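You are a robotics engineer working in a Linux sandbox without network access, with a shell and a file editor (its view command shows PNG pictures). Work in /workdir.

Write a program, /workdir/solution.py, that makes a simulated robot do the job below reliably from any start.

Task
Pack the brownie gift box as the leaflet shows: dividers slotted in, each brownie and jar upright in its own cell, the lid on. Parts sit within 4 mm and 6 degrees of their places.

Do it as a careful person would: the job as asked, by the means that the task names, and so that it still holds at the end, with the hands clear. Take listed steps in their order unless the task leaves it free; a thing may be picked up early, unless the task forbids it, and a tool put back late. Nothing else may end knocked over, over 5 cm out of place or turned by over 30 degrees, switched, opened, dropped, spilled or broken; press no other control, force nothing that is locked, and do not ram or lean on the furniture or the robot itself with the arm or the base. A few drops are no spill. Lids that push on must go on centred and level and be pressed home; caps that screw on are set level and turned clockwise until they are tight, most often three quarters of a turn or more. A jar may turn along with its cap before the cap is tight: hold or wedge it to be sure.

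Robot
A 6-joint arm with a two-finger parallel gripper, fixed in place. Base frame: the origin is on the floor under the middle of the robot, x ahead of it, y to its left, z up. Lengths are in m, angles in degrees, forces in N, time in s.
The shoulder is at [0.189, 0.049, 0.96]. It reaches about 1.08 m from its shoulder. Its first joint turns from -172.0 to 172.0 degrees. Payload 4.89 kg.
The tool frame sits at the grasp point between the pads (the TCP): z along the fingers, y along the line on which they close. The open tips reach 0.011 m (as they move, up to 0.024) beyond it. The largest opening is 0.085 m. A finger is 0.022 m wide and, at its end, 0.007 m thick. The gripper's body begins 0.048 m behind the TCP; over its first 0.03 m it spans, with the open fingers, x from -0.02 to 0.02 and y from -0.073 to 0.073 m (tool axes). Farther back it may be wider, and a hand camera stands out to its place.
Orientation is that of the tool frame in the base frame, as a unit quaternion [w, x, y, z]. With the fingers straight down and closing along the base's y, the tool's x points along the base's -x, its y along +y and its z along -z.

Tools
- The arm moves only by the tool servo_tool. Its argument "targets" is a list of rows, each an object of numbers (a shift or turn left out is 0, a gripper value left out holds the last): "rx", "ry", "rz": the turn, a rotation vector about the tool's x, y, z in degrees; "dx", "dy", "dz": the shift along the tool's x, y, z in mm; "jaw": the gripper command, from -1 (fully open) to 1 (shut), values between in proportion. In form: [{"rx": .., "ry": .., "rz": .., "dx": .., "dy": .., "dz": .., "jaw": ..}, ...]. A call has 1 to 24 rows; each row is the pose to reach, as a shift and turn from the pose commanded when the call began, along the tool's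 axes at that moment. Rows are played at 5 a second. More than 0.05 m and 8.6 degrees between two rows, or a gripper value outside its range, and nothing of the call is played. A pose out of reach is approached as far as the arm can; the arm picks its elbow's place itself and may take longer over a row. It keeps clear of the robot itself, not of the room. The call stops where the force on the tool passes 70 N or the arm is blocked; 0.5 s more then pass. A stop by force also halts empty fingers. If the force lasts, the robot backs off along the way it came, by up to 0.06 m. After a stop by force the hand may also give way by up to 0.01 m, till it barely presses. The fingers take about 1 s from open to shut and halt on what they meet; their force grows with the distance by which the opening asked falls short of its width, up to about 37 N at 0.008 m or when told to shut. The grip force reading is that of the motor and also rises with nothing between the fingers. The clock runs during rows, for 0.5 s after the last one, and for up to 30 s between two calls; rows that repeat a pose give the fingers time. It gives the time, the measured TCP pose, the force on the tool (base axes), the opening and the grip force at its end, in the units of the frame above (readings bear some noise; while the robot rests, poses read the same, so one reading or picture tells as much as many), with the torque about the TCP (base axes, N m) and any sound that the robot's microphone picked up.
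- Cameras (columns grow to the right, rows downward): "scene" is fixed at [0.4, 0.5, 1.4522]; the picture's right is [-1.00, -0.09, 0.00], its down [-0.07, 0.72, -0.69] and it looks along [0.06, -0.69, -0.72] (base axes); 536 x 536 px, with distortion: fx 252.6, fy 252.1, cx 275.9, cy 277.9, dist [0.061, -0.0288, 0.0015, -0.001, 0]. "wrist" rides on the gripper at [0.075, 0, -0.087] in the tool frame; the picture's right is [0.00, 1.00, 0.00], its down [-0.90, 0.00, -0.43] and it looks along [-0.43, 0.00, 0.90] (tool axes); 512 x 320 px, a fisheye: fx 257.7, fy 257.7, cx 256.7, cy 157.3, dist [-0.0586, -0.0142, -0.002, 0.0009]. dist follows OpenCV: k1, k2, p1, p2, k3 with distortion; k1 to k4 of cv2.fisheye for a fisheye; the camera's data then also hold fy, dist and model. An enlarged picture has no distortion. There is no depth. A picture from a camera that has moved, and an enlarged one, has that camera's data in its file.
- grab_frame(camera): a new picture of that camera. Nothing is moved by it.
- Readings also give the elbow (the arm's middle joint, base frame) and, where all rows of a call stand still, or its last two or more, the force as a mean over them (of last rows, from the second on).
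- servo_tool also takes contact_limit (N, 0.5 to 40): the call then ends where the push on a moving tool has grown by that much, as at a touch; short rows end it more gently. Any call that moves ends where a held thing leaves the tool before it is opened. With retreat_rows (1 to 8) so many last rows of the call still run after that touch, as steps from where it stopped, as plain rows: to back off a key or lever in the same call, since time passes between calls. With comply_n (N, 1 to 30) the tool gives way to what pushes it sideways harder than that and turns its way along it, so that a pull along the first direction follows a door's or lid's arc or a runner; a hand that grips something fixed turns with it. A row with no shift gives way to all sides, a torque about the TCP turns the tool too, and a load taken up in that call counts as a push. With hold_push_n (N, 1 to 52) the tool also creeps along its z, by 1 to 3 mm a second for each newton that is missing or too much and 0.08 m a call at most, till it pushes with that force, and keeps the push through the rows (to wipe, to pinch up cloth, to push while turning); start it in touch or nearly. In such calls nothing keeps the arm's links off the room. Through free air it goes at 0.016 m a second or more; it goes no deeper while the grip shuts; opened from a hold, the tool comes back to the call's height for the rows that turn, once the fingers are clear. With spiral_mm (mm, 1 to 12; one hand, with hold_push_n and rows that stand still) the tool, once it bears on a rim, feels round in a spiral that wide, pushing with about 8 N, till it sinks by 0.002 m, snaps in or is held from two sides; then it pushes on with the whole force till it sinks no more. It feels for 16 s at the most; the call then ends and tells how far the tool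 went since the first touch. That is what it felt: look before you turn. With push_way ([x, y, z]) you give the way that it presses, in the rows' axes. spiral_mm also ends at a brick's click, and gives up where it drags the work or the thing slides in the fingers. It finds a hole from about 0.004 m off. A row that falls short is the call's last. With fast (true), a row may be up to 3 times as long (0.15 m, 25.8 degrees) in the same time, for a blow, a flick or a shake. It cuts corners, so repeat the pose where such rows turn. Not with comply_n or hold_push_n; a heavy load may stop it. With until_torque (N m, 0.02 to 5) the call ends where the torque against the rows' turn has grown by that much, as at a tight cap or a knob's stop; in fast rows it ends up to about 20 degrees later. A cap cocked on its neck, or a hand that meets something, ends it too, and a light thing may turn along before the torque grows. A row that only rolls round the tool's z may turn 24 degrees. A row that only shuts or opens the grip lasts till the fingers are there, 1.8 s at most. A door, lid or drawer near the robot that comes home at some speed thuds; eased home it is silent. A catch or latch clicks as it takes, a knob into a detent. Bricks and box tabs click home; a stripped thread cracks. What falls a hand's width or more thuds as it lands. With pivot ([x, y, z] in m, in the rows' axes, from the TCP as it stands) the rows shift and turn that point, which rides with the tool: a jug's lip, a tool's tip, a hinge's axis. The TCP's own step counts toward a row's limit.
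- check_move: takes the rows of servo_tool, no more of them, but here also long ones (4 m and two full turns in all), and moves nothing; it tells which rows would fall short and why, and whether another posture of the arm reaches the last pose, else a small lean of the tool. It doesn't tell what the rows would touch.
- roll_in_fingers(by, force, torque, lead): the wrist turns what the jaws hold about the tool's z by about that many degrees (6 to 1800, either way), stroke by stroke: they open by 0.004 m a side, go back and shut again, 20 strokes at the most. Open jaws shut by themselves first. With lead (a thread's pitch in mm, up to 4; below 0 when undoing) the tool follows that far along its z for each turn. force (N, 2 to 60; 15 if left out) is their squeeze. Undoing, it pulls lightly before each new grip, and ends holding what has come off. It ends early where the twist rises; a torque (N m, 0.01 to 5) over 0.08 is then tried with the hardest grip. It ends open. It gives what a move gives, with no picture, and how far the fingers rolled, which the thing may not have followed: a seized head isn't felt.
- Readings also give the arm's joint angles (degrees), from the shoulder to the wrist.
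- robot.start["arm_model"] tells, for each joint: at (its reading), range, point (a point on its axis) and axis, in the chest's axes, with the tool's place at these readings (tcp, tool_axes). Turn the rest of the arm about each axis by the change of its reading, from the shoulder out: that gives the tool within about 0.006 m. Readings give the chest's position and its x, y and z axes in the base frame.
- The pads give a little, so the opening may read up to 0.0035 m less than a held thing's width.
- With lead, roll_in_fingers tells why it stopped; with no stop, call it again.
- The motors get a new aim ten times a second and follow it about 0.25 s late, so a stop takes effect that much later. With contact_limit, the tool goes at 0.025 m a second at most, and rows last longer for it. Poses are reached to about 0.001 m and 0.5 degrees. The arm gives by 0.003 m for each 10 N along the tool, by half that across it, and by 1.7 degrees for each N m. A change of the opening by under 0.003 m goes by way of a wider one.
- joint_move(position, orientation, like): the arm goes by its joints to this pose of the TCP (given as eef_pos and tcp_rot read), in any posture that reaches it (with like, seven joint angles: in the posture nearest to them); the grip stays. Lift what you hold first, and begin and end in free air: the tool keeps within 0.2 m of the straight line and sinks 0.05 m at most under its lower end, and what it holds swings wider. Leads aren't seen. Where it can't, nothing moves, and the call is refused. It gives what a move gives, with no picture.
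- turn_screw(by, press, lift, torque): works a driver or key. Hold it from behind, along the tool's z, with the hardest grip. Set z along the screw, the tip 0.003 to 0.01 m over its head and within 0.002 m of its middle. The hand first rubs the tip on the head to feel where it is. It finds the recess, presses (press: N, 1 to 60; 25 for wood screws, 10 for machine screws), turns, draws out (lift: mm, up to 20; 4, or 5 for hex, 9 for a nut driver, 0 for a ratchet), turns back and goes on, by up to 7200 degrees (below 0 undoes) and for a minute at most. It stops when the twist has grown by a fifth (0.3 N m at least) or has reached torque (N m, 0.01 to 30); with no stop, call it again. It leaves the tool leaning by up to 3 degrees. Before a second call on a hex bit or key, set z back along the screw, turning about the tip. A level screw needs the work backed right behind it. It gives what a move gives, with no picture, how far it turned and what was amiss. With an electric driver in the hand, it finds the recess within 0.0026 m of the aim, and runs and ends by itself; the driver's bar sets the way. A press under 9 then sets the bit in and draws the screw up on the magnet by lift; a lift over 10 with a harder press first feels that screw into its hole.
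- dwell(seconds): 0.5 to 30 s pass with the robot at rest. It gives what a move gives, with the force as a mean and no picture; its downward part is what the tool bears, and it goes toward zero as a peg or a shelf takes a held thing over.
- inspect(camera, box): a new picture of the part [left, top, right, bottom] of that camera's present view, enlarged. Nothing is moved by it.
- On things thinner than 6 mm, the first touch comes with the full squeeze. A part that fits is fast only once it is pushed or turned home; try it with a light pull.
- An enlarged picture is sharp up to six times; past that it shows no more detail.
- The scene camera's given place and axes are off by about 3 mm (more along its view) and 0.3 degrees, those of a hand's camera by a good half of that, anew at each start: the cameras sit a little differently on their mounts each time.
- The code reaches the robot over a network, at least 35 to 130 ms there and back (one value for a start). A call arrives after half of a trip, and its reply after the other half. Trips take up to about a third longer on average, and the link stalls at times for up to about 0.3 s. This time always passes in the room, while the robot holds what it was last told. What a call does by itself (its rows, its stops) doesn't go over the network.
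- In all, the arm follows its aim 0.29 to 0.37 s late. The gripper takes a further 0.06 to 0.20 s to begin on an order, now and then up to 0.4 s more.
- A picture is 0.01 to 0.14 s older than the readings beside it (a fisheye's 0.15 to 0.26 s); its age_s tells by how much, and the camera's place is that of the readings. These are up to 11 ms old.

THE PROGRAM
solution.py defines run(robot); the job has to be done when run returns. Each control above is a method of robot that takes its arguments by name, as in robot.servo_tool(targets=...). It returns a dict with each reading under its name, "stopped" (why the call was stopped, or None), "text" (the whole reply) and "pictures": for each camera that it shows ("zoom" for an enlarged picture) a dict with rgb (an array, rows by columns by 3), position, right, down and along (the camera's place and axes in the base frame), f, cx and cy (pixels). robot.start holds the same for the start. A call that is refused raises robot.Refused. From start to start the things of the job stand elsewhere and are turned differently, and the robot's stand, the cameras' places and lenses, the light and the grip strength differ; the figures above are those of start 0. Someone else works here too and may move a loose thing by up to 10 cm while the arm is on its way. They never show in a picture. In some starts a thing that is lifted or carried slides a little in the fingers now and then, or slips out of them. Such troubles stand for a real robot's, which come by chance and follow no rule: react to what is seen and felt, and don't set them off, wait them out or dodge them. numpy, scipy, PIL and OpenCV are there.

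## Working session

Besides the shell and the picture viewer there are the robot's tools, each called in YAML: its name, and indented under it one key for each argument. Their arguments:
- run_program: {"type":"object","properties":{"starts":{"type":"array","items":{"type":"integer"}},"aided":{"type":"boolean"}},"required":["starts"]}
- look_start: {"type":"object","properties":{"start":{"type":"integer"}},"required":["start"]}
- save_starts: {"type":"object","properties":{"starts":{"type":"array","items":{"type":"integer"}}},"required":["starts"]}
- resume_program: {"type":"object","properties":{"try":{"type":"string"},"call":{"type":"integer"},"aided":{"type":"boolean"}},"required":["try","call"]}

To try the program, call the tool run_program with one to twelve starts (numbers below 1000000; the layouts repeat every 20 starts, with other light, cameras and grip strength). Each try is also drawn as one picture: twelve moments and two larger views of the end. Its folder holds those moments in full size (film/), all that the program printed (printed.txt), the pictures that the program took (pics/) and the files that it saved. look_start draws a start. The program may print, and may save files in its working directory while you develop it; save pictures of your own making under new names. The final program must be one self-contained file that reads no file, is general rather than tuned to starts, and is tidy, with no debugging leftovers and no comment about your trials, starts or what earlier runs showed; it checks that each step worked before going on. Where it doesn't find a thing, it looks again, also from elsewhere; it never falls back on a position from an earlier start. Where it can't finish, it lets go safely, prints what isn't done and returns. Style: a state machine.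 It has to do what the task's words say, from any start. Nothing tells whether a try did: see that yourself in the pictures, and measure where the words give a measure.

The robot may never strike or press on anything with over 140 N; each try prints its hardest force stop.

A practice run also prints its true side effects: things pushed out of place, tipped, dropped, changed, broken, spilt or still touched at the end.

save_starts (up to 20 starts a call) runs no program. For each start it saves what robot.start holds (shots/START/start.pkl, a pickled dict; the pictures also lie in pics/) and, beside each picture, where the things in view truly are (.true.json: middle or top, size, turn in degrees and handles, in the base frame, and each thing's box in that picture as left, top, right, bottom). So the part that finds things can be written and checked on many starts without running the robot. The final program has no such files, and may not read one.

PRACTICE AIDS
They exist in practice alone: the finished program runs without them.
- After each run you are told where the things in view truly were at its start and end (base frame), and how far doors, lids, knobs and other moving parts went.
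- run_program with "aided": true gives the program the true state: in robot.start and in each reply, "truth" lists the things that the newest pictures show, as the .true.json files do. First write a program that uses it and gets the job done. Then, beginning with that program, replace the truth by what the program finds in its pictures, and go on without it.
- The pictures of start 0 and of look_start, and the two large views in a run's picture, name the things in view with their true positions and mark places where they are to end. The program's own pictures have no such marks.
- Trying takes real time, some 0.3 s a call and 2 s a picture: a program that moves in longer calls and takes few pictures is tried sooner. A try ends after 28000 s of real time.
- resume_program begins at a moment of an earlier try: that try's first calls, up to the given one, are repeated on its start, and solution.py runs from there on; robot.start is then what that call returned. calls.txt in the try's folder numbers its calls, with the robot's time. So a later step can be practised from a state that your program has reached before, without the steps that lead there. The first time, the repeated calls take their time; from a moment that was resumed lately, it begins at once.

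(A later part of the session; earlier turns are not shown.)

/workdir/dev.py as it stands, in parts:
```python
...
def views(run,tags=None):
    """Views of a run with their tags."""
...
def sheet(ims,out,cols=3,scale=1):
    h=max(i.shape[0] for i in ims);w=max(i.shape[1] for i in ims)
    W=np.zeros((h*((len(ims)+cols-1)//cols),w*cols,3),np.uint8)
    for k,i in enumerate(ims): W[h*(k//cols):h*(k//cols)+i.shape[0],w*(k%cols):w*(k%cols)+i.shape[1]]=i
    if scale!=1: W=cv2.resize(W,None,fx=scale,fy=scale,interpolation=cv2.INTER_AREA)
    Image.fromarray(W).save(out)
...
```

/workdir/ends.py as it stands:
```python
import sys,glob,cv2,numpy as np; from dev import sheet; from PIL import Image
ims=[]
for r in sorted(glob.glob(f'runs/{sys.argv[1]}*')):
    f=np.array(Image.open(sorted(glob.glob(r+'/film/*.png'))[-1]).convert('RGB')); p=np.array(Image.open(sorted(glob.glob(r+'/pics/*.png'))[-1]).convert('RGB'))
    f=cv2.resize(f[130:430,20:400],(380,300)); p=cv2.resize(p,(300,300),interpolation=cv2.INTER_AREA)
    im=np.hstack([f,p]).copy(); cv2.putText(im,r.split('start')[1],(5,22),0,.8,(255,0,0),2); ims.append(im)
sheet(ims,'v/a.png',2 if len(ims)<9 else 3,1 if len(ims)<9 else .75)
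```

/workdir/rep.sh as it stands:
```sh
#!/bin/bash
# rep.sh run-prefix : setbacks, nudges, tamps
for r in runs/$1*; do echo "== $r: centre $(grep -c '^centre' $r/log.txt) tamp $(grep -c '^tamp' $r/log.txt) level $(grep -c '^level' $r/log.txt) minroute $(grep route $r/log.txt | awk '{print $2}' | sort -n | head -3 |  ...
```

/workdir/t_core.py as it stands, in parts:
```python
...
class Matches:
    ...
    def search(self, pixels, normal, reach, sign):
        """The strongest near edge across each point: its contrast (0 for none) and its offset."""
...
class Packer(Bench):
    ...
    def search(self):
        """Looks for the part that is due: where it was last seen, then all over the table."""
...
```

run_program:
  starts: [60,61,63,66,68,69,70,71,72,74,75,76]

```text
start 60: the program ran to its end; ended at 662 s after 363 calls; force stops 0; side effects: none; picture: runs/014_start60/film.png
truly, at the start (base frame, m): long gold divider middle [0.525, 0.299, 0.762], turned 18.0 degrees; long gold divider middle [0.536, 0.265, 0.762], turned 18.0 degrees; short gold divider middle [0.548, 0.231, 0.762], turned 18.0 degrees; short gold divider middle [0.559, 0.197, 0.762], turned 18.0 degrees; short gold divider middle [0.571, 0.163, 0.762], turned 18.0 degrees; toffee sauce jar middle [0.389, -0.162, 0.757], turned -148.0 degrees; toffee sauce jar middle [0.425, -0.285, 0.761], turned -151.0 degrees; toffee brownie middle [0.655, -0.217, 0.761], turned -133.0 degrees; toffee brownie middle [0.807, -0.428, 0.755], turned 157.0 degrees; toffee brownie middle [0.382, -0.364, 0.755], turned 13.0 degrees; toffee brownie middle [0.589, -0.415, 0.761], turned 42.0 degrees; pistachio brownie middle [0.466, -0.19, 0.76], turned -30.0 degrees; pistachio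 brownie middle [0.681, -0.089, 0.757], turned -4.0 degrees; raspberry brownie middle [0.629, -0.314, 0.761], turned -23.0 degrees; raspberry brownie middle [0.708, 0.093, 0.755], turned -98.0 degrees; blondie middle [0.73, -0.267, 0.761], turned -101.0 degrees
truly, at the end (base frame, m): long gold divider middle [0.536, -0.041, 0.765], turned 90.0 degrees; long gold divider middle [0.586, -0.041, 0.765], turned 90.0 degrees; short gold divider middle [0.561, -0.041, 0.765], turned 0.0 degrees; short gold divider middle [0.561, -0.091, 0.765], turned 0.0 degrees; short gold divider middle [0.56, 0.009, 0.765], turned 0.0 degrees; toffee sauce jar middle [0.56, -0.016, 0.765], turned -146.0 degrees; toffee sauce jar middle [0.561, -0.066, 0.765], turned -150.0 degrees; toffee brownie middle [0.512, -0.066, 0.763], turned -90.0 degrees; toffee brownie middle [0.562, -0.116, 0.763], turned 90.0 degrees; toffee brownie middle [0.611, -0.016, 0.763], turned 0.0 degrees; toffee brownie middle [0.561, 0.035, 0.763], turned 1.0 degrees; pistachio brownie middle [0.611, -0.066, 0.763], turned -89.0 degrees; pistachio brownie middle [0.512, -0.017, 0.763], turned 0.0 degrees; raspberry brownie middle [0.511, -0.115, 0.763], turned 0.0 degrees; raspberry brownie middle [0.61, 0.035, 0.763], turned -89.0 degrees; blondie middle [0.611, -0.115, 0.763], turned -90.0 degrees
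The box is packed and its lid is on.

start 61: the program ran to its end; ended at 659 s after 364 calls; force stops 0; side effects: none; picture: runs/014_start61/film.png
truly, at the start (base frame, m): long gold divider middle [0.682, 0.172, 0.762], turned -5.0 degrees; long gold divider middle [0.679, 0.136, 0.762], turned -5.0 degrees; short gold divider middle [0.676, 0.101, 0.762], turned -5.0 degrees; short gold divider middle [0.673, 0.065, 0.762], turned -5.0 degrees; short gold divider middle [0.669, 0.029, 0.762], turned -5.0 degrees; toffee sauce jar middle [0.694, -0.498, 0.763], turned 4.0 degrees; toffee sauce jar middle [0.572, -0.303, 0.76], turned 134.0 degrees; toffee brownie middle [0.731, -0.337, 0.761], turned 180.0 degrees; toffee brownie middle [0.536, -0.473, 0.755], turned 115.0 degrees; toffee brownie middle [0.55, -0.033, 0.755], turned 139.0 degrees; toffee brownie middle [0.772, -0.569, 0.755], turned -94.0 degrees; pistachio brownie middle [0.659, -0.294, 0.76], turned -104.0 degrees; pistachio brownie middle [0.854, -0.378, 0.761], turned -39.0 degrees; raspberry brownie middle [0.716, -0.425, 0.761], turned 84.0 degrees; raspberry brownie middle [0.952, -0.54, 0.755], turned 85.0 degrees; blondie middle [0.847, -0.048, 0.755], turned -143.0 degrees
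truly, at the end (base frame, m): long gold divider middle [0.686, -0.141, 0.765], turned -90.0 degrees; long gold divider middle [0.736, -0.141, 0.765], turned -90.0 degrees; short gold divider middle [0.711, -0.141, 0.765], turned 0.0 degrees; short gold divider middle [0.711, -0.191, 0.765], turned 0.0 degrees; short gold divider middle [0.711, -0.091, 0.765], turned 0.0 degrees; toffee sauce jar middle [0.712, -0.166, 0.765], turned 11.0 degrees; toffee sauce jar middle [0.711, -0.115, 0.765], turned 135.0 degrees; toffee brownie middle [0.761, -0.115, 0.763], turned -180.0 degrees; toffee brownie middle [0.66, -0.165, 0.763], turned 90.0 degrees; toffee brownie middle [0.711, -0.066, 0.763], turned 90.0 degrees; toffee brownie middle [0.711, -0.216, 0.763], turned -88.0 degrees; pistachio brownie middle [0.761, -0.166, 0.763], turned 180.0 degrees; pistachio brownie middle [0.661, -0.116, 0.763], turned -92.0 degrees; raspberry brownie middle [0.762, -0.066, 0.763], turned 0.0 degrees; raspberry brownie middle [0.662, -0.216, 0.763], turned 90.0 degrees; blondie middle [0.66, -0.065, 0.763], turned 178.0 degrees
The box is packed and its lid is on.

start 63: the program ran to its end; ended at 255 s after 131 calls; force stops 0; side effects: none; picture: runs/014_start63/film.png
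truly, at the start (base frame, m): long gold divider middle [0.525, -0.156, 0.762], turned -59.0 degrees; long gold divider middle [0.494, -0.175, 0.762], turned -59.0 degrees; short gold divider middle [0.463, -0.193, 0.762], turned -59.0 degrees; short gold divider middle [0.432, -0.212, 0.762], turned -59.0 degrees; short gold divider middle [0.401, -0.23, 0.762], turned -59.0 degrees; toffee sauce jar middle [0.104, -0.397, 0.757], turned -53.0 degrees; toffee sauce jar middle [0.076, -0.568, 0.763], turned -157.0 degrees; toffee brownie middle [0.022, -0.661, 0.761], turned 13.0 degrees; toffee brownie middle [0.059, -0.749, 0.759], turned 26.0 degrees; toffee brownie middle [-0.096, -0.575, 0.755], turned -96.0 degrees; toffee brownie middle [0.163, -0.546, 0.761], turned 86.0 degrees; pistachio brownie middle [0.029, -0.481, 0.758], turned 108.0 degrees; pistachio brownie middle [0.201, -0.896, 0.755], turned -152.0 degrees; raspberry brownie middle [-0.052, -0.519, 0.755], turned 149.0 degrees; raspberry brownie middle [0.321, -0.613, 0.755], turned 144.0 degrees; blondie middle [0.236, -0.709, 0.761], turned -80.0 degrees
truly, at the end (base frame, m): long gold divider middle [0.279, -0.407, 0.765], turned -135.0 degrees; long gold divider middle [0.315, -0.442, 0.765], turned -135.0 degrees; short gold divider middle [0.296, -0.424, 0.765], turned -45.0 degrees; short gold divider middle [0.261, -0.459, 0.765], turned -45.0 degrees; short gold divider middle [0.333, -0.389, 0.765], turned -45.0 degrees; toffee sauce jar middle [0.132, -0.345, 0.757], turned -53.0 degrees; toffee sauce jar middle [0.076, -0.568, 0.763], turned -157.0 degrees; toffee brownie middle [0.022, -0.661, 0.761], turned 13.0 degrees; toffee brownie middle [0.059, -0.749, 0.759], turned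 26.0 degrees; toffee brownie middle [-0.096, -0.575, 0.755], turned -96.0 degrees; toffee brownie middle [0.163, -0.546, 0.761], turned 86.0 degrees; pistachio brownie middle [0.029, -0.481, 0.758], turned 108.0 degrees; pistachio brownie middle [0.201, -0.896, 0.755], turned -152.0 degrees; raspberry brownie middle [-0.052, -0.519, 0.755], turned 149.0 degrees; raspberry brownie middle [0.321, -0.613, 0.755], turned 144.0 degrees; blondie middle [0.236, -0.709, 0.761], turned -80.0 degrees
TAMP -0.6; Not done: jar, jar, toffee brownie, toffee brownie, toffee brownie, toffee brownie, pistachio brownie, pistachio brownie, raspberry brownie, raspberry brownie, blondie, blondie, lid

start 66: the program ran to its end; ended at 676 s after 387 calls; force stops 0; side effects: none; picture: runs/014_start66/film.png
truly, at the start (base frame, m): long gold divider middle [0.612, 0.129, 0.762], turned 1.0 degrees; long gold divider middle [0.613, 0.093, 0.762], turned 1.0 degrees; short gold divider middle [0.614, 0.057, 0.762], turned 1.0 degrees; short gold divider middle [0.615, 0.021, 0.762], turned 1.0 degrees; short gold divider middle [0.616, -0.015, 0.762], turned 1.0 degrees; toffee sauce jar middle [0.518, -0.169, 0.757], turned -98.0 degrees; toffee sauce jar middle [0.66, -0.572, 0.763], turned -79.0 degrees; toffee brownie middle [0.55, -0.586, 0.759], turned 17.0 degrees; toffee brownie middle [0.491, -0.232, 0.755], turned -19.0 degrees; toffee brownie middle [0.528, -0.335, 0.758], turned 96.0 degrees; toffee brownie middle [0.478, -0.526, 0.755], turned 93.0 degrees; pistachio brownie middle [0.489, -0.437, 0.755], turned 1.0 degrees; pistachio brownie middle [0.829, -0.54, 0.761], turned 93.0 degrees; raspberry brownie middle [0.655, -0.446, 0.761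], turned 8.0 degrees; raspberry brownie middle [0.752, -0.338, 0.76], turned 140.0 degrees; blondie middle [0.888, -0.606, 0.755], turned -164.0 degrees
truly, at the end (base frame, m): long gold divider middle [0.635, -0.191, 0.765], turned 90.0 degrees; long gold divider middle [0.685, -0.191, 0.765], turned 90.0 degrees; short gold divider middle [0.66, -0.241, 0.765], turned 0.0 degrees; short gold divider middle [0.661, -0.141, 0.765], turned 0.0 degrees; toffee sauce jar middle [0.66, -0.166, 0.765], turned -101.0 degrees; toffee sauce jar middle [0.658, -0.216, 0.765], turned -78.0 degrees; toffee brownie middle [0.661, -0.265, 0.763], turned 1.0 degrees; toffee brownie middle [0.662, -0.115, 0.763], turned -90.0 degrees; toffee brownie middle [0.609, -0.217, 0.763], turned -179.0 degrees; toffee brownie middle [0.711, -0.166, 0.763], turned -177.0 degrees; pistachio brownie middle [0.711, -0.216, 0.763], turned 90.0 degrees; pistachio brownie middle [0.611, -0.164, 0.763], turned 90.0 degrees; raspberry brownie middle [0.711, -0.117, 0.763], turned 0.0 degrees; raspberry brownie middle [0.609, -0.264, 0.763], turned 180.0 degrees; blondie middle [0.612, -0.115, 0.763], turned 179.0 degrees; blondie middle [0.71, -0.266, 0.763], turned 0.0 degrees
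The box is packed and its lid is on.

start 68: the program ran to its end; ended at 710 s after 370 calls; force stops 0; side effects: none; picture: runs/014_start68/film.png
truly, at the start (base frame, m): long gold divider middle [0.66, 0.21, 0.762], turned -25.0 degrees; long gold divider middle [0.645, 0.178, 0.762], turned -25.0 degrees; short gold divider middle [0.63, 0.145, 0.762], turned -25.0 degrees; short gold divider middle [0.615, 0.113, 0.762], turned -25.0 degrees; short gold divider middle [0.599, 0.08, 0.762], turned -25.0 degrees; toffee sauce jar middle [0.519, -0.519, 0.76], turned 1.0 degrees; toffee sauce jar middle [0.825, -0.531, 0.762], turned 71.0 degrees; toffee brownie middle [0.722, -0.355, 0.761], turned 177.0 degrees; toffee brownie middle [0.536, -0.22, 0.757], turned 7.0 degrees; toffee brownie middle [0.722, -0.453, 0.761], turned 48.0 degrees; toffee brownie middle [0.513, -0.3, 0.758], turned 26.0 degrees; pistachio brownie middle [0.804, -0.135, 0.755], turned -92.0 degrees; pistachio brownie middle [0.645, -0.568, 0.755], turned -105.0 degrees; raspberry brownie middle [0.82, -0.25, 0.755], turned 39.0 degrees; raspberry brownie middle [0.825, -0.362, 0.761], turned 85.0 degrees; blondie middle [0.753, -0.554, 0.758], turned 136.0 degrees
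truly, at the end (base frame, m): long gold divider middle [0.636, -0.14, 0.765], turned -90.0 degrees; long gold divider middle [0.686, -0.139, 0.765], turned -90.0 degrees; short gold divider middle [0.661, -0.139, 0.765], turned 0.0 degrees; short gold divider middle [0.661, -0.189, 0.765], turned 0.0 degrees; short gold divider middle [0.66, -0.089, 0.765], turned 0.0 degrees; toffee sauce jar middle [0.661, -0.114, 0.765], turned 2.0 degrees; toffee sauce jar middle [0.66, -0.165, 0.765], turned 70.0 degrees; toffee brownie middle [0.711, -0.115, 0.763], turned 90.0 degrees; toffee brownie middle [0.611, -0.163, 0.763], turned 0.0 degrees; toffee brownie middle [0.661, -0.064, 0.763], turned -4.0 degrees; toffee brownie middle [0.503, -0.189, 0.755], turned 106.0 degrees; pistachio brownie middle [0.804, -0.135, 0.755], turned -92.0 degrees; pistachio brownie middle [0.645, -0.568, 0.755], turned -105.0 degrees; raspberry brownie middle [0.82, -0.25, 0.755], turned 39.0 degrees; raspberry brownie middle [0.825, -0.362, 0.761], turned 85.0 degrees; blondie middle [0.753, -0.554, 0.758], turned 136.0 degrees
Not done: toffee brownie, pistachio brownie, pistachio brownie, raspberry brownie, raspberry brownie, blondie, blondie, lid

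start 69: the program ran to its end; ended at 642 s after 377 calls; force stops 0; side effects: none; picture: runs/014_start69/film.png
truly, at the start (base frame, m): long gold divider middle [0.603, 0.23, 0.762], turned 14.0 degrees; long gold divider middle [0.612, 0.195, 0.762], turned 14.0 degrees; short gold divider middle [0.621, 0.16, 0.762], turned 14.0 degrees; short gold divider middle [0.63, 0.125, 0.762], turned 14.0 degrees; short gold divider middle [0.639, 0.09, 0.762], turned 14.0 degrees; toffee sauce jar middle [0.516, -0.206, 0.757], turned -175.0 degrees; toffee sauce jar middle [0.505, -0.065, 0.757], turned 130.0 degrees; toffee brownie middle [0.779, -0.26, 0.761], turned 43.0 degrees; toffee brownie middle [0.603, -0.368, 0.761], turned 48.0 degrees; toffee brownie middle [0.492, -0.497, 0.755], turned 13.0 degrees; toffee brownie middle [0.598, -0.515, 0.755], turned -103.0 degrees; pistachio brownie middle [0.827, -0.108, 0.755], turned 60.0 degrees; pistachio brownie middle [0.68, -0.52, 0.755], turned 73.0 degrees; raspberry brownie middle [0.49, -0.364, 0.755], turned -179.0 degrees; raspberry brownie middle [0.828, -0.187, 0.755], turned -2.0 degrees; blondie middle [0.827, -0.374, 0.761], turned 13.0 degrees
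truly, at the end (base frame, m): long gold divider middle [0.636, -0.09, 0.765], turned 90.0 degrees; long gold divider middle [0.686, -0.09, 0.765], turned 90.0 degrees; short gold divider middle [0.661, -0.091, 0.765], turned 0.0 degrees; short gold divider middle [0.662, -0.141, 0.765], turned 0.0 degrees; short gold divider middle [0.662, -0.04, 0.765], turned 0.0 degrees; toffee sauce jar middle [0.66, -0.116, 0.765], turned -168.0 degrees; toffee sauce jar middle [0.66, -0.065, 0.765], turned 129.0 degrees; toffee brownie middle [0.612, -0.116, 0.763], turned 0.0 degrees; toffee brownie middle [0.709, -0.064, 0.763], turned 90.0 degrees; toffee brownie middle [0.661, -0.016, 0.763], turned 0.0 degrees; toffee brownie middle [0.659, -0.165, 0.763], turned -90.0 degrees; pistachio brownie middle [0.71, -0.114, 0.763], turned 0.0 degrees; pistachio brownie middle [0.61, -0.067, 0.763], turned -175.0 degrees; raspberry brownie middle [0.711, -0.015, 0.763], turned 180.0 degrees; raspberry brownie middle [0.611, -0.166, 0.763], turned 0.0 degrees; blondie middle [0.713, -0.167, 0.763], turned 3.0 degrees
The box is packed and its lid is on.

start 70: the program ran to its end; ended at 634 s after 348 calls; force stops 0; side effects: none; picture: runs/014_start70/film.png
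truly, at the start (base frame, m): long gold divider middle [0.502, 0.288, 0.762], turned -14.0 degrees; long gold divider middle [0.493, 0.253, 0.762], turned -14.0 degrees; short gold divider middle [0.484, 0.219, 0.762], turned -14.0 degrees; short gold divider middle [0.475, 0.184, 0.762], turned -14.0 degrees; short gold divider middle [0.466, 0.149, 0.762], turned -14.0 degrees; toffee sauce jar middle [0.423, -0.075, 0.757], turned -71.0 degrees; toffee sauce jar middle [0.401, -0.237, 0.757], turned 17.0 degrees; toffee brownie middle [0.53, -0.348, 0.761], turned -173.0 degrees; toffee brownie middle [0.719, -0.408, 0.761], turned 174.0 degrees; toffee brownie middle [0.401, -0.349, 0.755], turned 79.0 degrees; toffee brownie middle [0.477, -0.453, 0.758], turned 146.0 degrees; pistachio brownie middle [0.565, -0.194, 0.761], turned 37.0 degrees; pistachio brownie middle [0.432, -0.15, 0.757], turned -151.0 degrees; raspberry brownie middle [0.601, -0.364, 0.761], turned 4.0 degrees; raspberry brownie middle [0.495, -0.25, 0.761], turned 74.0 degrees; blondie middle [0.624, -0.457, 0.755], turned 101.0 degrees
truly, at the end (base frame, m): long gold divider middle [0.535, -0.041, 0.765], turned -89.0 degrees; long gold divider middle [0.585, -0.04, 0.765], turned -89.0 degrees; short gold divider middle [0.56, -0.041, 0.765], turned 0.0 degrees; short gold divider middle [0.561, -0.09, 0.765], turned 0.0 degrees; short gold divider middle [0.559, 0.009, 0.765], turned 0.0 degrees; toffee sauce jar middle [0.559, -0.066, 0.765], turned -68.0 degrees; toffee sauce jar middle [0.56, -0.016, 0.765], turned 16.0 degrees; toffee brownie middle [0.511, -0.068, 0.763], turned -91.0 degrees; toffee brownie middle [0.56, 0.035, 0.763], turned -180.0 degrees; toffee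 brownie middle [0.61, -0.016, 0.763], turned 91.0 degrees; toffee brownie middle [0.561, -0.115, 0.763], turned -180.0 degrees; pistachio brownie middle [0.509, -0.016, 0.763], turned 90.0 degrees; pistachio brownie middle [0.61, -0.065, 0.763], turned -90.0 degrees; raspberry brownie middle [0.609, 0.035, 0.763], turned 91.0 degrees; raspberry brownie middle [0.512, -0.117, 0.763], turned 92.0 degrees; blondie middle [0.508, 0.035, 0.763], turned 90.0 degrees
The box is packed and its lid is on.

start 71: the program ran to its end; ended at 681 s after 377 calls; force stops 0; side effects: none; picture: runs/014_start71/film.png
truly, at the start (base frame, m): long gold divider middle [0.557, 0.146, 0.762], turned -6.0 degrees; long gold divider middle [0.553, 0.111, 0.762], turned -6.0 degrees; short gold divider middle [0.549, 0.075, 0.762], turned -6.0 degrees; short gold divider middle [0.545, 0.039, 0.762], turned -6.0 degrees; short gold divider middle [0.541, 0.003, 0.762], turned -6.0 degrees; toffee sauce jar middle [0.738, -0.207, 0.757], turned -159.0 degrees; toffee sauce jar middle [0.746, -0.619, 0.757], turned 89.0 degrees; toffee brownie middle [0.586, -0.337, 0.76], turned -10.0 degrees; toffee brownie middle [0.52, -0.443, 0.761], turned 96.0 degrees; toffee brownie middle [0.437, -0.474, 0.755], turned 95.0 degrees; toffee brownie middle [0.483, -0.241, 0.757], turned -59.0 degrees; pistachio brownie middle [0.538, -0.581, 0.76], turned 74.0 degrees; pistachio brownie middle [0.741, -0.397, 0.761], turned -14.0 degrees; raspberry brownie middle [0.629, -0.617, 0.755], turned 80.0 degrees; raspberry brownie middle [0.603, -0.557, 0.761], turned 5.0 degrees; blondie middle [0.879, -0.546, 0.755], turned -171.0 degrees
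truly, at the end (base frame, m): long gold divider middle [0.586, -0.19, 0.765], turned -90.0 degrees; long gold divider middle [0.636, -0.19, 0.765], turned -90.0 degrees; short gold divider middle [0.611, -0.19, 0.765], turned 0.0 degrees; short gold divider middle [0.61, -0.241, 0.765], turned 0.0 degrees; short gold divider middle [0.61, -0.14, 0.765], turned 0.0 degrees; toffee sauce jar middle [0.611, -0.167, 0.765], turned -159.0 degrees; toffee sauce jar middle [0.611, -0.215, 0.765], turned 94.0 degrees; toffee brownie middle [0.612, -0.265, 0.763], turned -1.0 degrees; toffee brownie middle [0.561, -0.216, 0.763], turned 89.0 degrees; toffee brownie middle [0.661, -0.165, 0.763], turned 180.0 degrees; toffee brownie middle [0.611, -0.116, 0.763], turned -2.0 degrees; pistachio brownie middle [0.561, -0.167, 0.763], turned -2.0 degrees; pistachio brownie middle [0.662, -0.216, 0.763], turned -90.0 degrees; raspberry brownie middle [0.563, -0.265, 0.763], turned 89.0 degrees; raspberry brownie middle [0.662, -0.115, 0.763], turned -1.0 degrees; blondie middle [0.561, -0.116, 0.763], turned 180.0 degrees
The box is packed and its lid is on.

start 72: the program ran to its end; ended at 655 s after 367 calls; force stops 0; side effects: none; picture: runs/014_start72/film.png
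truly, at the start (base frame, m): long gold divider middle [0.464, 0.275, 0.762], turned 7.0 degrees; long gold divider middle [0.468, 0.24, 0.762], turned 7.0 degrees; short gold divider middle [0.473, 0.204, 0.762], turned 7.0 degrees; short gold divider middle [0.477, 0.168, 0.762], turned 7.0 degrees; short gold divider middle [0.481, 0.132, 0.762], turned 7.0 degrees; toffee sauce jar middle [0.494, -0.363, 0.763], turned 1.0 degrees; toffee sauce jar middle [0.356, -0.007, 0.757], turned -62.0 degrees; toffee brownie middle [0.358, -0.473, 0.755], turned 100.0 degrees; toffee brownie middle [0.637, -0.248, 0.761], turned 65.0 degrees; toffee brownie middle [0.724, -0.453, 0.755], turned -54.0 degrees; toffee brownie middle [0.493, -0.299, 0.761], turned 77.0 degrees; pistachio brownie middle [0.673, 0.011, 0.755], turned -119.0 degrees; pistachio brownie middle [0.539, -0.192, 0.761], turned -24.0 degrees; raspberry brownie middle [0.336, -0.214, 0.755], turned -120.0 degrees; raspberry brownie middle [0.63, -0.46, 0.755], turned 85.0 degrees; blondie middle [0.673, -0.066, 0.755], turned -126.0 degrees
truly, at the end (base frame, m): long gold divider middle [0.486, -0.04, 0.765], turned 90.0 degrees; long gold divider middle [0.536, -0.04, 0.765], turned 90.0 degrees; short gold divider middle [0.511, -0.04, 0.765], turned 0.0 degrees; short gold divider middle [0.511, -0.09, 0.765], turned 0.0 degrees; short gold divider middle [0.511, 0.01, 0.765], turned 0.0 degrees; toffee sauce jar middle [0.511, -0.015, 0.765], turned 4.0 degrees; toffee sauce jar middle [0.511, -0.065, 0.765], turned -63.0 degrees; toffee brownie middle [0.51, -0.115, 0.763], turned 90.0 degrees; toffee brownie middle [0.459, -0.064, 0.763], turned 88.0 degrees; toffee brownie middle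 [0.511, 0.035, 0.763], turned -91.0 degrees; toffee brownie middle [0.561, -0.015, 0.763], turned 90.0 degrees; pistachio brownie middle [0.461, -0.015, 0.763], turned 179.0 degrees; pistachio brownie middle [0.56, -0.065, 0.763], turned -91.0 degrees; raspberry brownie middle [0.561, 0.034, 0.763], turned -91.0 degrees; raspberry brownie middle [0.459, -0.114, 0.763], turned 89.0 degrees; blondie middle [0.461, 0.036, 0.763], turned -90.0 degrees
The box is packed and its lid is on.

start 74: the program ran to its end; ended at 608 s after 352 calls; force stops 0; side effects: none; picture: runs/014_start74/film.png
truly, at the start (base frame, m): long gold divider middle [0.478, 0.176, 0.762], turned 3.0 degrees; long gold divider middle [0.48, 0.14, 0.762], turned 3.0 degrees; short gold divider middle [0.482, 0.104, 0.762], turned 3.0 degrees; short gold divider middle [0.484, 0.069, 0.762], turned 3.0 degrees; short gold divider middle [0.486, 0.033, 0.762], turned 3.0 degrees; toffee sauce jar middle [0.417, -0.242, 0.757], turned -34.0 degrees; toffee sauce jar middle [0.653, -0.486, 0.763], turned -176.0 degrees; toffee brownie middle [0.393, -0.327, 0.755], turned -21.0 degrees; toffee brownie middle [0.404, -0.169, 0.755], turned -155.0 degrees; toffee brownie middle [0.586, -0.53, 0.76], turned 9.0 degrees; toffee brownie middle [0.789, -0.553, 0.755], turned 128.0 degrees; pistachio brownie middle [0.554, -0.412, 0.761], turned 11.0 degrees; pistachio brownie middle [0.634, -0.293, 0.76], turned 14.0 degrees; raspberry brownie middle [0.708, -0.374, 0.761], turned 49.0 degrees; raspberry brownie middle [0.745, -0.083, 0.755], turned 162.0 degrees; blondie middle [0.719, -0.165, 0.755], turned 147.0 degrees
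truly, at the end (base frame, m): long gold divider middle [0.535, -0.139, 0.765], turned 90.0 degrees; long gold divider middle [0.585, -0.14, 0.765], turned 90.0 degrees; short gold divider middle [0.561, -0.139, 0.765], turned 0.0 degrees; short gold divider middle [0.56, -0.189, 0.765], turned 0.0 degrees; short gold divider middle [0.56, -0.089, 0.765], turned 0.0 degrees; toffee sauce jar middle [0.561, -0.164, 0.765], turned -34.0 degrees; toffee sauce jar middle [0.561, -0.114, 0.765], turned -175.0 degrees; toffee brownie middle [0.611, -0.116, 0.763], turned 0.0 degrees; toffee brownie middle [0.51, -0.164, 0.763], turned 179.0 degrees; toffee brownie middle [0.562, -0.064, 0.763], turned -1.0 degrees; toffee brownie middle [0.56, -0.216, 0.763], turned 90.0 degrees; pistachio brownie middle [0.611, -0.166, 0.763], turned 88.0 degrees; pistachio brownie middle [0.512, -0.114, 0.763], turned 88.0 degrees; raspberry brownie middle [0.509, -0.213, 0.763], turned 90.0 degrees; raspberry brownie middle [0.612, -0.066, 0.763], turned 180.0 degrees; blondie middle [0.512, -0.065, 0.763], turned 180.0 degrees
The box is packed and its lid is on.

start 75: the program ran to its end; ended at 697 s after 376 calls; force stops 0; side effects: none; picture: runs/014_start75/film.png
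truly, at the start (base frame, m): long gold divider middle [0.578, 0.253, 0.762], turned -6.0 degrees; long gold divider middle [0.575, 0.217, 0.762], turned -6.0 degrees; short gold divider middle [0.571, 0.182, 0.762], turned -6.0 degrees; short gold divider middle [0.568, 0.146, 0.762], turned -6.0 degrees; short gold divider middle [0.564, 0.11, 0.762], turned -6.0 degrees; toffee sauce jar middle [0.674, -0.354, 0.763], turned 112.0 degrees; toffee sauce jar middle [0.808, -0.16, 0.757], turned 52.0 degrees; toffee brownie middle [0.896, -0.509, 0.755], turned -40.0 degrees; toffee brownie middle [0.508, -0.036, 0.755], turned -4.0 degrees; toffee brownie middle [0.505, -0.25, 0.758], turned -21.0 degrees; toffee brownie middle [0.616, -0.512, 0.755], turned 134.0 degrees; pistachio brownie middle [0.649, -0.26, 0.761], turned -165.0 degrees; pistachio brownie middle [0.508, -0.499, 0.755], turned -129.0 degrees; raspberry brownie middle [0.718, -0.509, 0.755], turned 168.0 degrees; raspberry brownie middle [0.536, -0.118, 0.757], turned -169.0 degrees; blondie middle [0.793, -0.302, 0.761], turned 11.0 degrees
truly, at the end (base frame, m): long gold divider middle [0.635, -0.091, 0.765], turned -90.0 degrees; long gold divider middle [0.686, -0.09, 0.765], turned -90.0 degrees; short gold divider middle [0.66, -0.091, 0.765], turned 0.0 degrees; short gold divider middle [0.66, -0.14, 0.765], turned 0.0 degrees; short gold divider middle [0.66, -0.04, 0.765], turned 0.0 degrees; toffee sauce jar middle [0.661, -0.116, 0.765], turned 106.0 degrees; toffee sauce jar middle [0.661, -0.065, 0.765], turned 54.0 degrees; toffee brownie middle [0.66, -0.016, 0.763], turned -94.0 degrees; toffee brownie middle [0.711, -0.066, 0.763], turned 0.0 degrees; toffee brownie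 middle [0.61, -0.115, 0.763], turned 0.0 degrees; toffee brownie middle [0.66, -0.165, 0.763], turned -176.0 degrees; pistachio brownie middle [0.711, -0.116, 0.763], turned -89.0 degrees; pistachio brownie middle [0.611, -0.065, 0.763], turned 0.0 degrees; raspberry brownie middle [0.61, -0.165, 0.763], turned -180.0 degrees; raspberry brownie middle [0.711, -0.015, 0.763], turned -180.0 degrees; blondie middle [0.712, -0.165, 0.763], turned 0.0 degrees
The box is packed and its lid is on.

start 76: the program ran to its end; ended at 680 s after 360 calls; force stops 0; side effects: none; picture: runs/014_start76/film.png
truly, at the start (base frame, m): long gold divider middle [0.625, 0.198, 0.762], turned 8.0 degrees; long gold divider middle [0.631, 0.162, 0.762], turned 8.0 degrees; short gold divider middle [0.636, 0.126, 0.762], turned 8.0 degrees; short gold divider middle [0.641, 0.091, 0.762], turned 8.0 degrees; short gold divider middle [0.646, 0.055, 0.762], turned 8.0 degrees; toffee sauce jar middle [0.884, -0.544, 0.757], turned 166.0 degrees; toffee sauce jar middle [0.491, -0.062, 0.757], turned -75.0 degrees; toffee brownie middle [0.598, -0.429, 0.761], turned -53.0 degrees; toffee brownie middle [0.729, -0.36, 0.761], turned -158.0 degrees; toffee brownie middle [0.504, -0.154, 0.755], turned -178.0 degrees; toffee brownie middle [0.653, -0.301, 0.761], turned 46.0 degrees; pistachio brownie middle [0.508, -0.225, 0.755], turned 116.0 degrees; pistachio brownie middle [0.786, -0.56, 0.755], turned 94.0 degrees; raspberry brownie middle [0.796, -0.357, 0.761], turned -172.0 degrees; raspberry brownie middle [0.792, -0.451, 0.761], turned -149.0 degrees; blondie middle [0.811, -0.251, 0.755], turned 81.0 degrees
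truly, at the end (base frame, m): long gold divider middle [0.636, -0.141, 0.765], turned 90.0 degrees; long gold divider middle [0.686, -0.141, 0.765], turned 90.0 degrees; short gold divider middle [0.661, -0.141, 0.765], turned 0.0 degrees; short gold divider middle [0.661, -0.191, 0.765], turned 0.0 degrees; short gold divider middle [0.662, -0.091, 0.765], turned 0.0 degrees; toffee sauce jar middle [0.661, -0.165, 0.765], turned 161.0 degrees; toffee sauce jar middle [0.659, -0.115, 0.765], turned -78.0 degrees; toffee brownie middle [0.66, -0.067, 0.763], turned 2.0 degrees; toffee brownie middle [0.611, -0.167, 0.763], turned -180.0 degrees; toffee brownie middle [0.711, -0.115, 0.763], turned -90.0 degrees; toffee brownie middle [0.662, -0.217, 0.763], turned 92.0 degrees; pistachio brownie middle [0.71, -0.167, 0.763], turned -178.0 degrees; pistachio brownie middle [0.609, -0.117, 0.763], turned 180.0 degrees; raspberry brownie middle [0.711, -0.065, 0.763], turned -179.0 degrees; raspberry brownie middle [0.612, -0.215, 0.763], turned -180.0 degrees; blondie middle [0.712, -0.214, 0.763], turned 90.0 degrees
The box is packed and its lid is on.
```

```bash
cd /workdir && ./rep.sh 014 && python3 ends.py 014
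```

```text
== runs/014_start60: centre 0 tamp 0 level 0 minroute 20 20 20 
459.7 confirm pistachio the part has turned in the fingers None [-51.  26.  67.]
513.3 grasp raspberry a move was cut short stopped in row 2: the force on [  66. -273.   56.]
609.3 confirm blondie the part has turned in the fingers None [-50.  89.  73.]
== runs/014_start61: centre 0 tamp 0 level 0 minroute 20 20 20 
550.5 confirm raspberry the part has turned in the fingers None [-50. -75.  71.]
== runs/014_start63: centre 0 tamp 1 level 0 minroute 20 20 20 
232.5 grasp jar the fingers did not close on the part None [-154. -118.   44.]
237.7 search jar a move was cut short None [-164. -119.  149.]
240.3 search jar a move was cut short None [-164. -119.  150.]
242.8 search jar a move was cut short None [-164. -119.  150.]
245.2 search jar a move was cut short None [-164. -119.  150.]
247.5 search jar a move was cut short None [-164. -119.  150.]
249.8 search jar a move was cut short None [-164. -119.  150.]
252.3 search jar a move was cut short None [-164. -119.  150.]
== runs/014_start66: centre 0 tamp 0 level 1 minroute 20 20 20 
184.8 locate short the part is not where it was None [-46. 175. 115.]
209.5 insert short the part did not go in stopped in row 5: the force on [ 9. 49. 91.]
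337.1 grasp toffee the fingers did not close on the part None [-132. -140.   43.]
427.7 grasp toffee a move was cut short stopped in row 5: the held thi [-110. -396.  117.]
566.4 confirm raspberry the part has turned in the fingers None [-50. -76.  70.]
== runs/014_start68: centre 1 tamp 0 level 0 minroute 20 20 20 
70.5 locate long the part is not where it was None [-25. 360. 117.]
349.9 confirm toffee the part has turned in the fingers None [-48. -25.  67.]
362.6 confirm toffee the part has turned in the fingers None [-47. -25.  68.]
396.1 confirm toffee the part has turned in the fingers None [-49. -25.  67.]
426.2 carry toffee a move was cut short stopped in row 10: the held th [-30.  32. 110.]
514.8 search toffee the part is nowhere to be seen None [-50. 281. 240.]
540.9 search toffee the part is nowhere to be seen None [-52. 281. 242.]
569.2 search toffee the part is nowhere to be seen None [-43. 259. 241.]
596.6 search toffee the part is nowhere to be seen None [-44. 304. 240.]
622.8 search toffee the part is nowhere to be seen None [-51. 280. 241.]
649.2 search toffee the part is nowhere to be seen None [-52. 280. 244.]
677.2 search toffee the part is nowhere to be seen None [-44. 261. 240.]
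706.1 search toffee the part is nowhere to be seen None [-44. 303. 240.]
== runs/014_start69: centre 0 tamp 0 level 0 minroute 20 20 20 
164.2 grasp short a move was cut short stopped in row 5: the held thi [-31. 218. 116.]
362.0 confirm toffee the part has turned in the fingers None [-1. 78. 69.]
374.1 confirm toffee the part has turned in the fingers None [ 0. 79. 69.]
== runs/014_start70: centre 0 tamp 0 level 0 minroute 20 20 20 
283.1 grasp toffee the fingers did not close on the part None [ -33. -308.   46.]
== runs/014_start71: centre 0 tamp 0 level 0 minroute 20 20 20 
227.6 align jar the part is not seen in the fingers None [  0.  26. 115.]
483.6 confirm raspberry the part has turned in the fingers None [51. 75. 70.]
579.1 grasp blondie the fingers did not close on the part None [ 267. -351.   44.]
609.6 confirm blondie the part has turned in the fingers None [-51.  75.  71.]
== runs/014_start72: centre 0 tamp 0 level 0 minroute 16 20 20 
224.5 grasp jar the fingers did not close on the part None [ -14. -324.   51.]
439.3 confirm pistachio the part has turned in the fingers None [ 50. -25.  67.]
499.5 carry raspberry a move was cut short stopped in row 14: the held th [-109. -105.  111.]
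== runs/014_start74: centre 1 tamp 0 level 0 minroute 20 20 20 
== runs/014_start75: centre 4 tamp 0 level 0 minroute 20 20 20 
== runs/014_start76: centre 0 tamp 0 level 0 minroute 20 20 20 
200.3 locate short the part is not where it was None [-15. 195. 117.]
```

View /workdir/v/a.png

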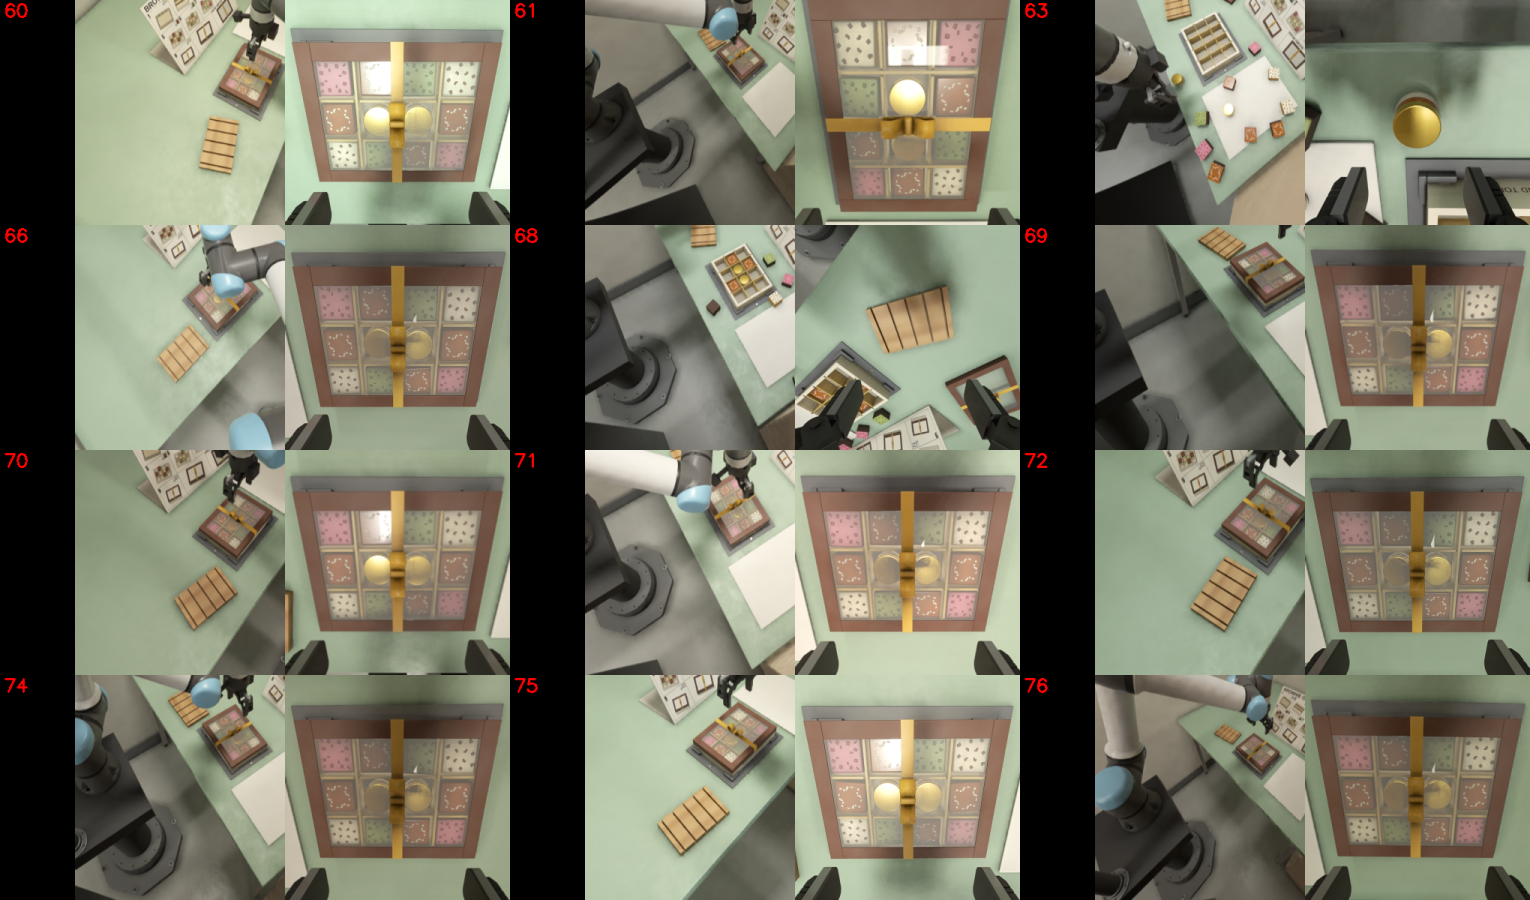

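```bash
cd /workdir && n=$(grep -n "^locate jar" runs/014_start63/log.txt | head -1 | cut -d: -f1); sed -n "$((n)),$((n+26))p" runs/014_start63/log.txt | cut -c1-420; grep -B14 -A3 "^tamp" runs/014_start63/log.txt | cut -c1-170 | head -24; echo; grep -h "confirm " runs/014*/log.txt | grep -v "^confirm\|SETBACK\|view" | awk '{print $2}' | sort -n | awk '{a[NR]=$1} END{print a[1],a[5],a[10],a[15],a[20],a[int(NR/4)],a[int(NR/2)],NR}'; grep -B2 "SETBACK.*confirm" runs/014*/log.txt | grep -v SETBACK | grep -v "^--" | cut -c9-140 | paste - - | sed 's/\/log.txt-//g;s/  */ /g'
```

```text
locate jar
      plan jar 23.3 (0.0, 0.0, 0.0, 0.0, 0.0, 0.053, 0.039, 0.012, 0.0)
      plan jar 25.8 (0.0, 0.0, 0.0, 0.0, 0.0, 0.053, 0.039, 0.012, 0.0)
      route 20 1
    t226.1 n9 [ 103.8 -396.2  856.4] err[ 0.4 -0.3  0.9] F[-0.17, -0.28, 0.01] T[-0.01, -0.01, -0.01] w52.8 g0.0    
    view 29 locate
      remeasure jar 0.98 0.8 [ 0.6 -0.8 -1. ] [1.2 3.9 0.1] z -0.0002 lean 0.5
grasp jar
      plan jar 23.8 (0.0, 0.0, 0.0, 0.0, 0.0, 0.053, 0.039, 0.012, 0.0)
      route 20 1
    t228.6 n6 [ 104.2 -397.8  809.4] err[ 0.6 -0.1 -0.2] F[0.01, -0.28, -0.21] T[-0.02, 0.0, 0.02] w52.8 g0.1    
    t230.7 n3 [ 104.3 -398.1  784.2] err[ 0.7 -0.4 -0.4] F[0.17, -0.15, -0.11] T[0.01, -0.04, 0.0] w52.8 g0.1 {'contact_limit': 6}   
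    t232.5 n3 [ 104.3 -398.1  784.2] err[ 0.5 -0.3 -0.3] F[0.13, 0.08, 0.0] T[0.02, 0.03, 0.01] w34.8 g0.1    
SETBACK 232.5 grasp jar the fingers did not close on the part None [-154. -118.   44.]
recover jar
    t234.2 n3 [ 104.3 -398.1  784.2] err[ 0.5 -0.3 -0.3] F[-0.04, 0.16, 0.05] T[0.02, 0.02, -0.01] w52.7 g0.1    
    t236.6 n8 [ 103.1 -396.6  855.8] err[-0.7  1.2 -0.3] F[0.15, 0.28, -0.03] T[0.0, 0.0, 0.03] w52.7 g0.0    
search jar
      route 20 1
    t237.7 n6 [  97.  -391.3  889. ] err[  6.5  -8.1 -54.3] F[-0.5, 0.5, 0.0] T[0.0, 0.0, 0.02] w84.7 g0.0    {'out of reach, approached as far as the arm can': "row 2 (row 2: the arm would meet the robot's body; short by 0.01 m and 1.0 degrees)"}
SETBACK 237.7 search jar a move was cut short None [-164. -119.  149.]
recover jar
    t239.1 n3 [  96.9 -391.3  888.9] err[-0.1  0.  -0.1] F[0.04, 0.19, -0.04] T[0.0, -0.04, -0.01] w84.7 g0.0    
search jar
      route 20 1
    t240.3 n10 [  96.7 -391.6  890. ] err[ 11.8   3.3 -53.3] F[0.5, 0.0, 0.2] T[0.0, -0.03, 0.02] w84.7 g0.0    {'out of reach, approached as far as the arm can': "row 2 (row 2: the arm would meet the robot's body; short by 0.008 m and 6.0 degrees)"}
SETBACK 240.3 search jar a move was cut short None [-164. -119.  150.]
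    t201.9 n6 [ 332.4 -389.2  850.6] err[0.  0.9 0.6] F[0.14, 0.16, -0.11] T[0.02, -0.01, -0.01] w2.7 g23.2    
    t204.2 n8 [ 332.2 -390.6  832.6] err[-0.2 -0.5  0.6] F[-0.02, 0.17, -0.25] T[-0.02, 0.01, 0.0] w2.7 g23.0 {'contact_limit': 5}   
    t207.0 n10 [ 332.  -389.8  822.5] err[-0.4  0.3  0.5] F[-0.24, -0.25, 0.22] T[-0.02, 0.0, 0.0] w2.7 g22.8 {'contact_limit': 5}   
    t209.6 n12 [ 332.4 -390.   793.8] err[0.  0.1 8.4] F[-0.4, -0.3, 1.2] T[0.02, -0.05, -0.01] w2.7 g23.1 {'contact_limit': 12}  stopped in row 10: the force on the tool
      insert True [-0.   0.1  3.8] [0.  0.1 0. ] 3.8 [-0.4 -0.3  1.2]
release short
    t211.3 n3 [ 332.4 -390.   793.8] err[0. 0. 0.] F[0.07, -0.25, 0.18] T[0.01, -0.01, -0.01] w12.8 g0.0    
    t212.3 n1 [ 332.8 -388.2  833.1] err[ 0.4  1.8 -0.7] F[-0.8, 0.4, -0.2] T[-0.03, 0.02, 0.02] w12.8 g0.1    
check short
      route 20 1
    t214.4 n7 [ 307.5 -433.4  942.2] err[0.9 2.  0.5] F[-0.1, 0.24, 0.02] T[0.02, 0.01, 0.01] w85.2 g0.0    
    view 27 check
      track 0.99 [0.5 0.1 0. ] [ 0. -0. -0.]
SEAT 214 shor 0.9 0.3 -0.0 0 
tamp short
      route 20 1
    t216.8 n7 [ 332.6 -391.1  832.8] err[ 0.1 -0.8  0.5] F[0.04, -0.1, -0.17] T[-0.02, 0.02, -0.01] w0.1 g22.4    
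    t219.5 n10 [ 332.  -391.   806.7] err[-0.5 -0.7  4.1] F[-1.28, 1.43, 9.97] T[0.07, 0.04, 0.0] w0.1 g17.5 {'contact_limit': 12}   

0.7 0.74 0.77 0.78 0.79 0.81 0.87 137
_start60 view 65 confirm	_start60 confirm 0.73 [-1. -0.5 3.8] [ -4.4 -16.4 -1.8] 0.8
_start60 view 89 confirm	_start60 confirm 0.95 [ 0.1 6.7 -1. ] [-10.6 0.1 0.1] 7.9
_start61 view 77 confirm	_start61 confirm 0.76 [ 0.7 -0.7 -6.2] [-19.6 1.9 3.1] 1.2
_start66 view 83 confirm	_start66 confirm 0.78 [-0.7 4.2 -1.4] [-20. 2.4 -0.8] 4.0
_start68 view 49 confirm	_start68 confirm 0.8 [ 0.7 -0.1 2.5] [-5.9 15.9 2.3] 0.2
_start68 view 51 confirm	_start68 confirm 0.81 [-1.4 0.8 0.1] [ 7. 21.3 -2.5] 1.3
_start68 view 54 confirm	_start68 confirm 0.8 [-0.8 0.5 -0. ] [ 6.4 16.4 -2.4] 0.9
_start69 view 53 confirm	_start69 confirm 0.81 [-0.7 -1.1 3.7] [-31.1 6.7 -4.1] 2.3
_start69 view 55 confirm	_start69 confirm 0.98 [0.5 7.6 3.9] [-30. 1.4 -0.7] 7.0
_start71 view 71 confirm	_start71 confirm 0.79 [0.5 1.7 5.3] [-15. 5.4 -1.7] 2.7
_start71 view 90 confirm	_start71 confirm 0.78 [-1.2 -0.5 4.1] [ -3.6 -15.4 -1.7] 0.9
_start72 view 62 confirm	_start72 confirm 0.79 [ 7. -1.6 6.1] [ 4.8 20.6 -1.3] 7.6
```

```bash
cd /workdir && for r in runs/0{08,09,10,11,12,13,14}*; do grep -H -B7 -A30 "the held thi" $r/log.txt >/dev/null && python3 - $r <<'EOF'
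import sys,re
log=open(sys.argv[1]+'/log.txt').read().split('\n')
for i,l in enumerate(log):
    if l.startswith('    t') and 'held thing' in l:
        st=next(x for x in log[i::-1] if x and x[0].islower())
        g=next(j for j in range(i,0,-1) if log[j].startswith('grasp'))
        P=lambda x:re.search(r't([\d.]+) n(\d+) (\[.*?\])',x).groups()
        calls=[P(x) for x in log[g:i+1] if x.startswith('    t')]
        nxt=next((x for x in log[i:] if x.startswith('grasp')),'');k=log.index(nxt,i) if nxt else None
        land=[P(x) for x in log[k:k+8] if x.startswith('    t')][1][2] if k else ''
        print(sys.argv[1][5:],st,'|',' '.join(f'{t}:{re.sub(r" +"," ",p)}' for t,n,p in calls[-3:]),l[l.index('stopped'):][:17],'-> next grasp',land)
EOF
done; python3 - <<'EOF'
from dev import *
ims=[]
for r,ns in (('60',(64,65,88,89)),('69',(52,53,54,55)),('68',(48,49,50,51))):
  for v in views('runs/014_start'+r,ns):
    im=cv2.resize(v.rgb,(300,300),interpolation=cv2.INTER_AREA); cv2.putText(im,f'{r} {v.n} {v.tag}',(5,20),0,.6,(255,0,0),2); ims.append(im)
sheet(ims,'v/a.png',4)
EOF
```

```text
011_start13 grasp raspberry | 500.5:[ 766. -293.5 785.8] 502.3:[ 766. -293.5 785.9] 505.2:[ 765.6 -294.4 855.4] stopped in row 6: -> next grasp [ 769.6 -301.9  785.7]
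012_start21 carry toffee | 352.9:[ 773.7 -563.4 783. ] 354.6:[ 774. -563. 853.7] 355.4:[ 774. -562.9 853.8] stopped in row 1: -> next grasp [ 770.5 -560.9  782.5]
012_start24 carry pistachio | 516.1:[ 810. -353.5 786.7] 518.1:[ 809.3 -352.8 856.5] 520.3:[ 734.1 -135.2 854.5] stopped in row 8: -> next grasp [ 796.9 -314.1  787. ]
012_start26 grasp short | 137.1:[612.6 57.5 785.4] 139.1:[612.6 57.5 785.4] 141.2:[611.1 58.8 855.6] stopped in row 6: -> next grasp [614.   22.  786.9]
014_start66 grasp toffee | 423.7:[ 549.7 -584.2 787. ] 425.4:[ 549.7 -584.3 787.1] 427.7:[ 548.9 -585.4 856.2] stopped in row 5: -> next grasp [ 549.9 -587.5  787.6]
014_start68 carry toffee | 421.9:[ 511.8 -299. 783.3] 423.6:[ 511.4 -299.8 854. ] 426.2:[ 631.9 -108.2 848.9] stopped in row 10 -> next grasp [ 722.2 -453.   784.8]
014_start69 grasp short | 160.4:[630.4 124.9 785.2] 162.2:[630.4 124.9 785.2] 164.2:[629.3 126.9 856.3] stopped in row 5: -> next grasp [630.6 124.7 786.2]
014_start72 carry raspberry | 494.2:[ 336.4 -215.1 780.6] 496.1:[ 336.6 -215. 850.3] 499.5:[ 400.3 -145. 850.2] stopped in row 14 -> next grasp [ 373.8 -171.7  780.1]Traceback (most recent call last):
  File "<stdin>", line 5, in <module>
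StopIteration
```

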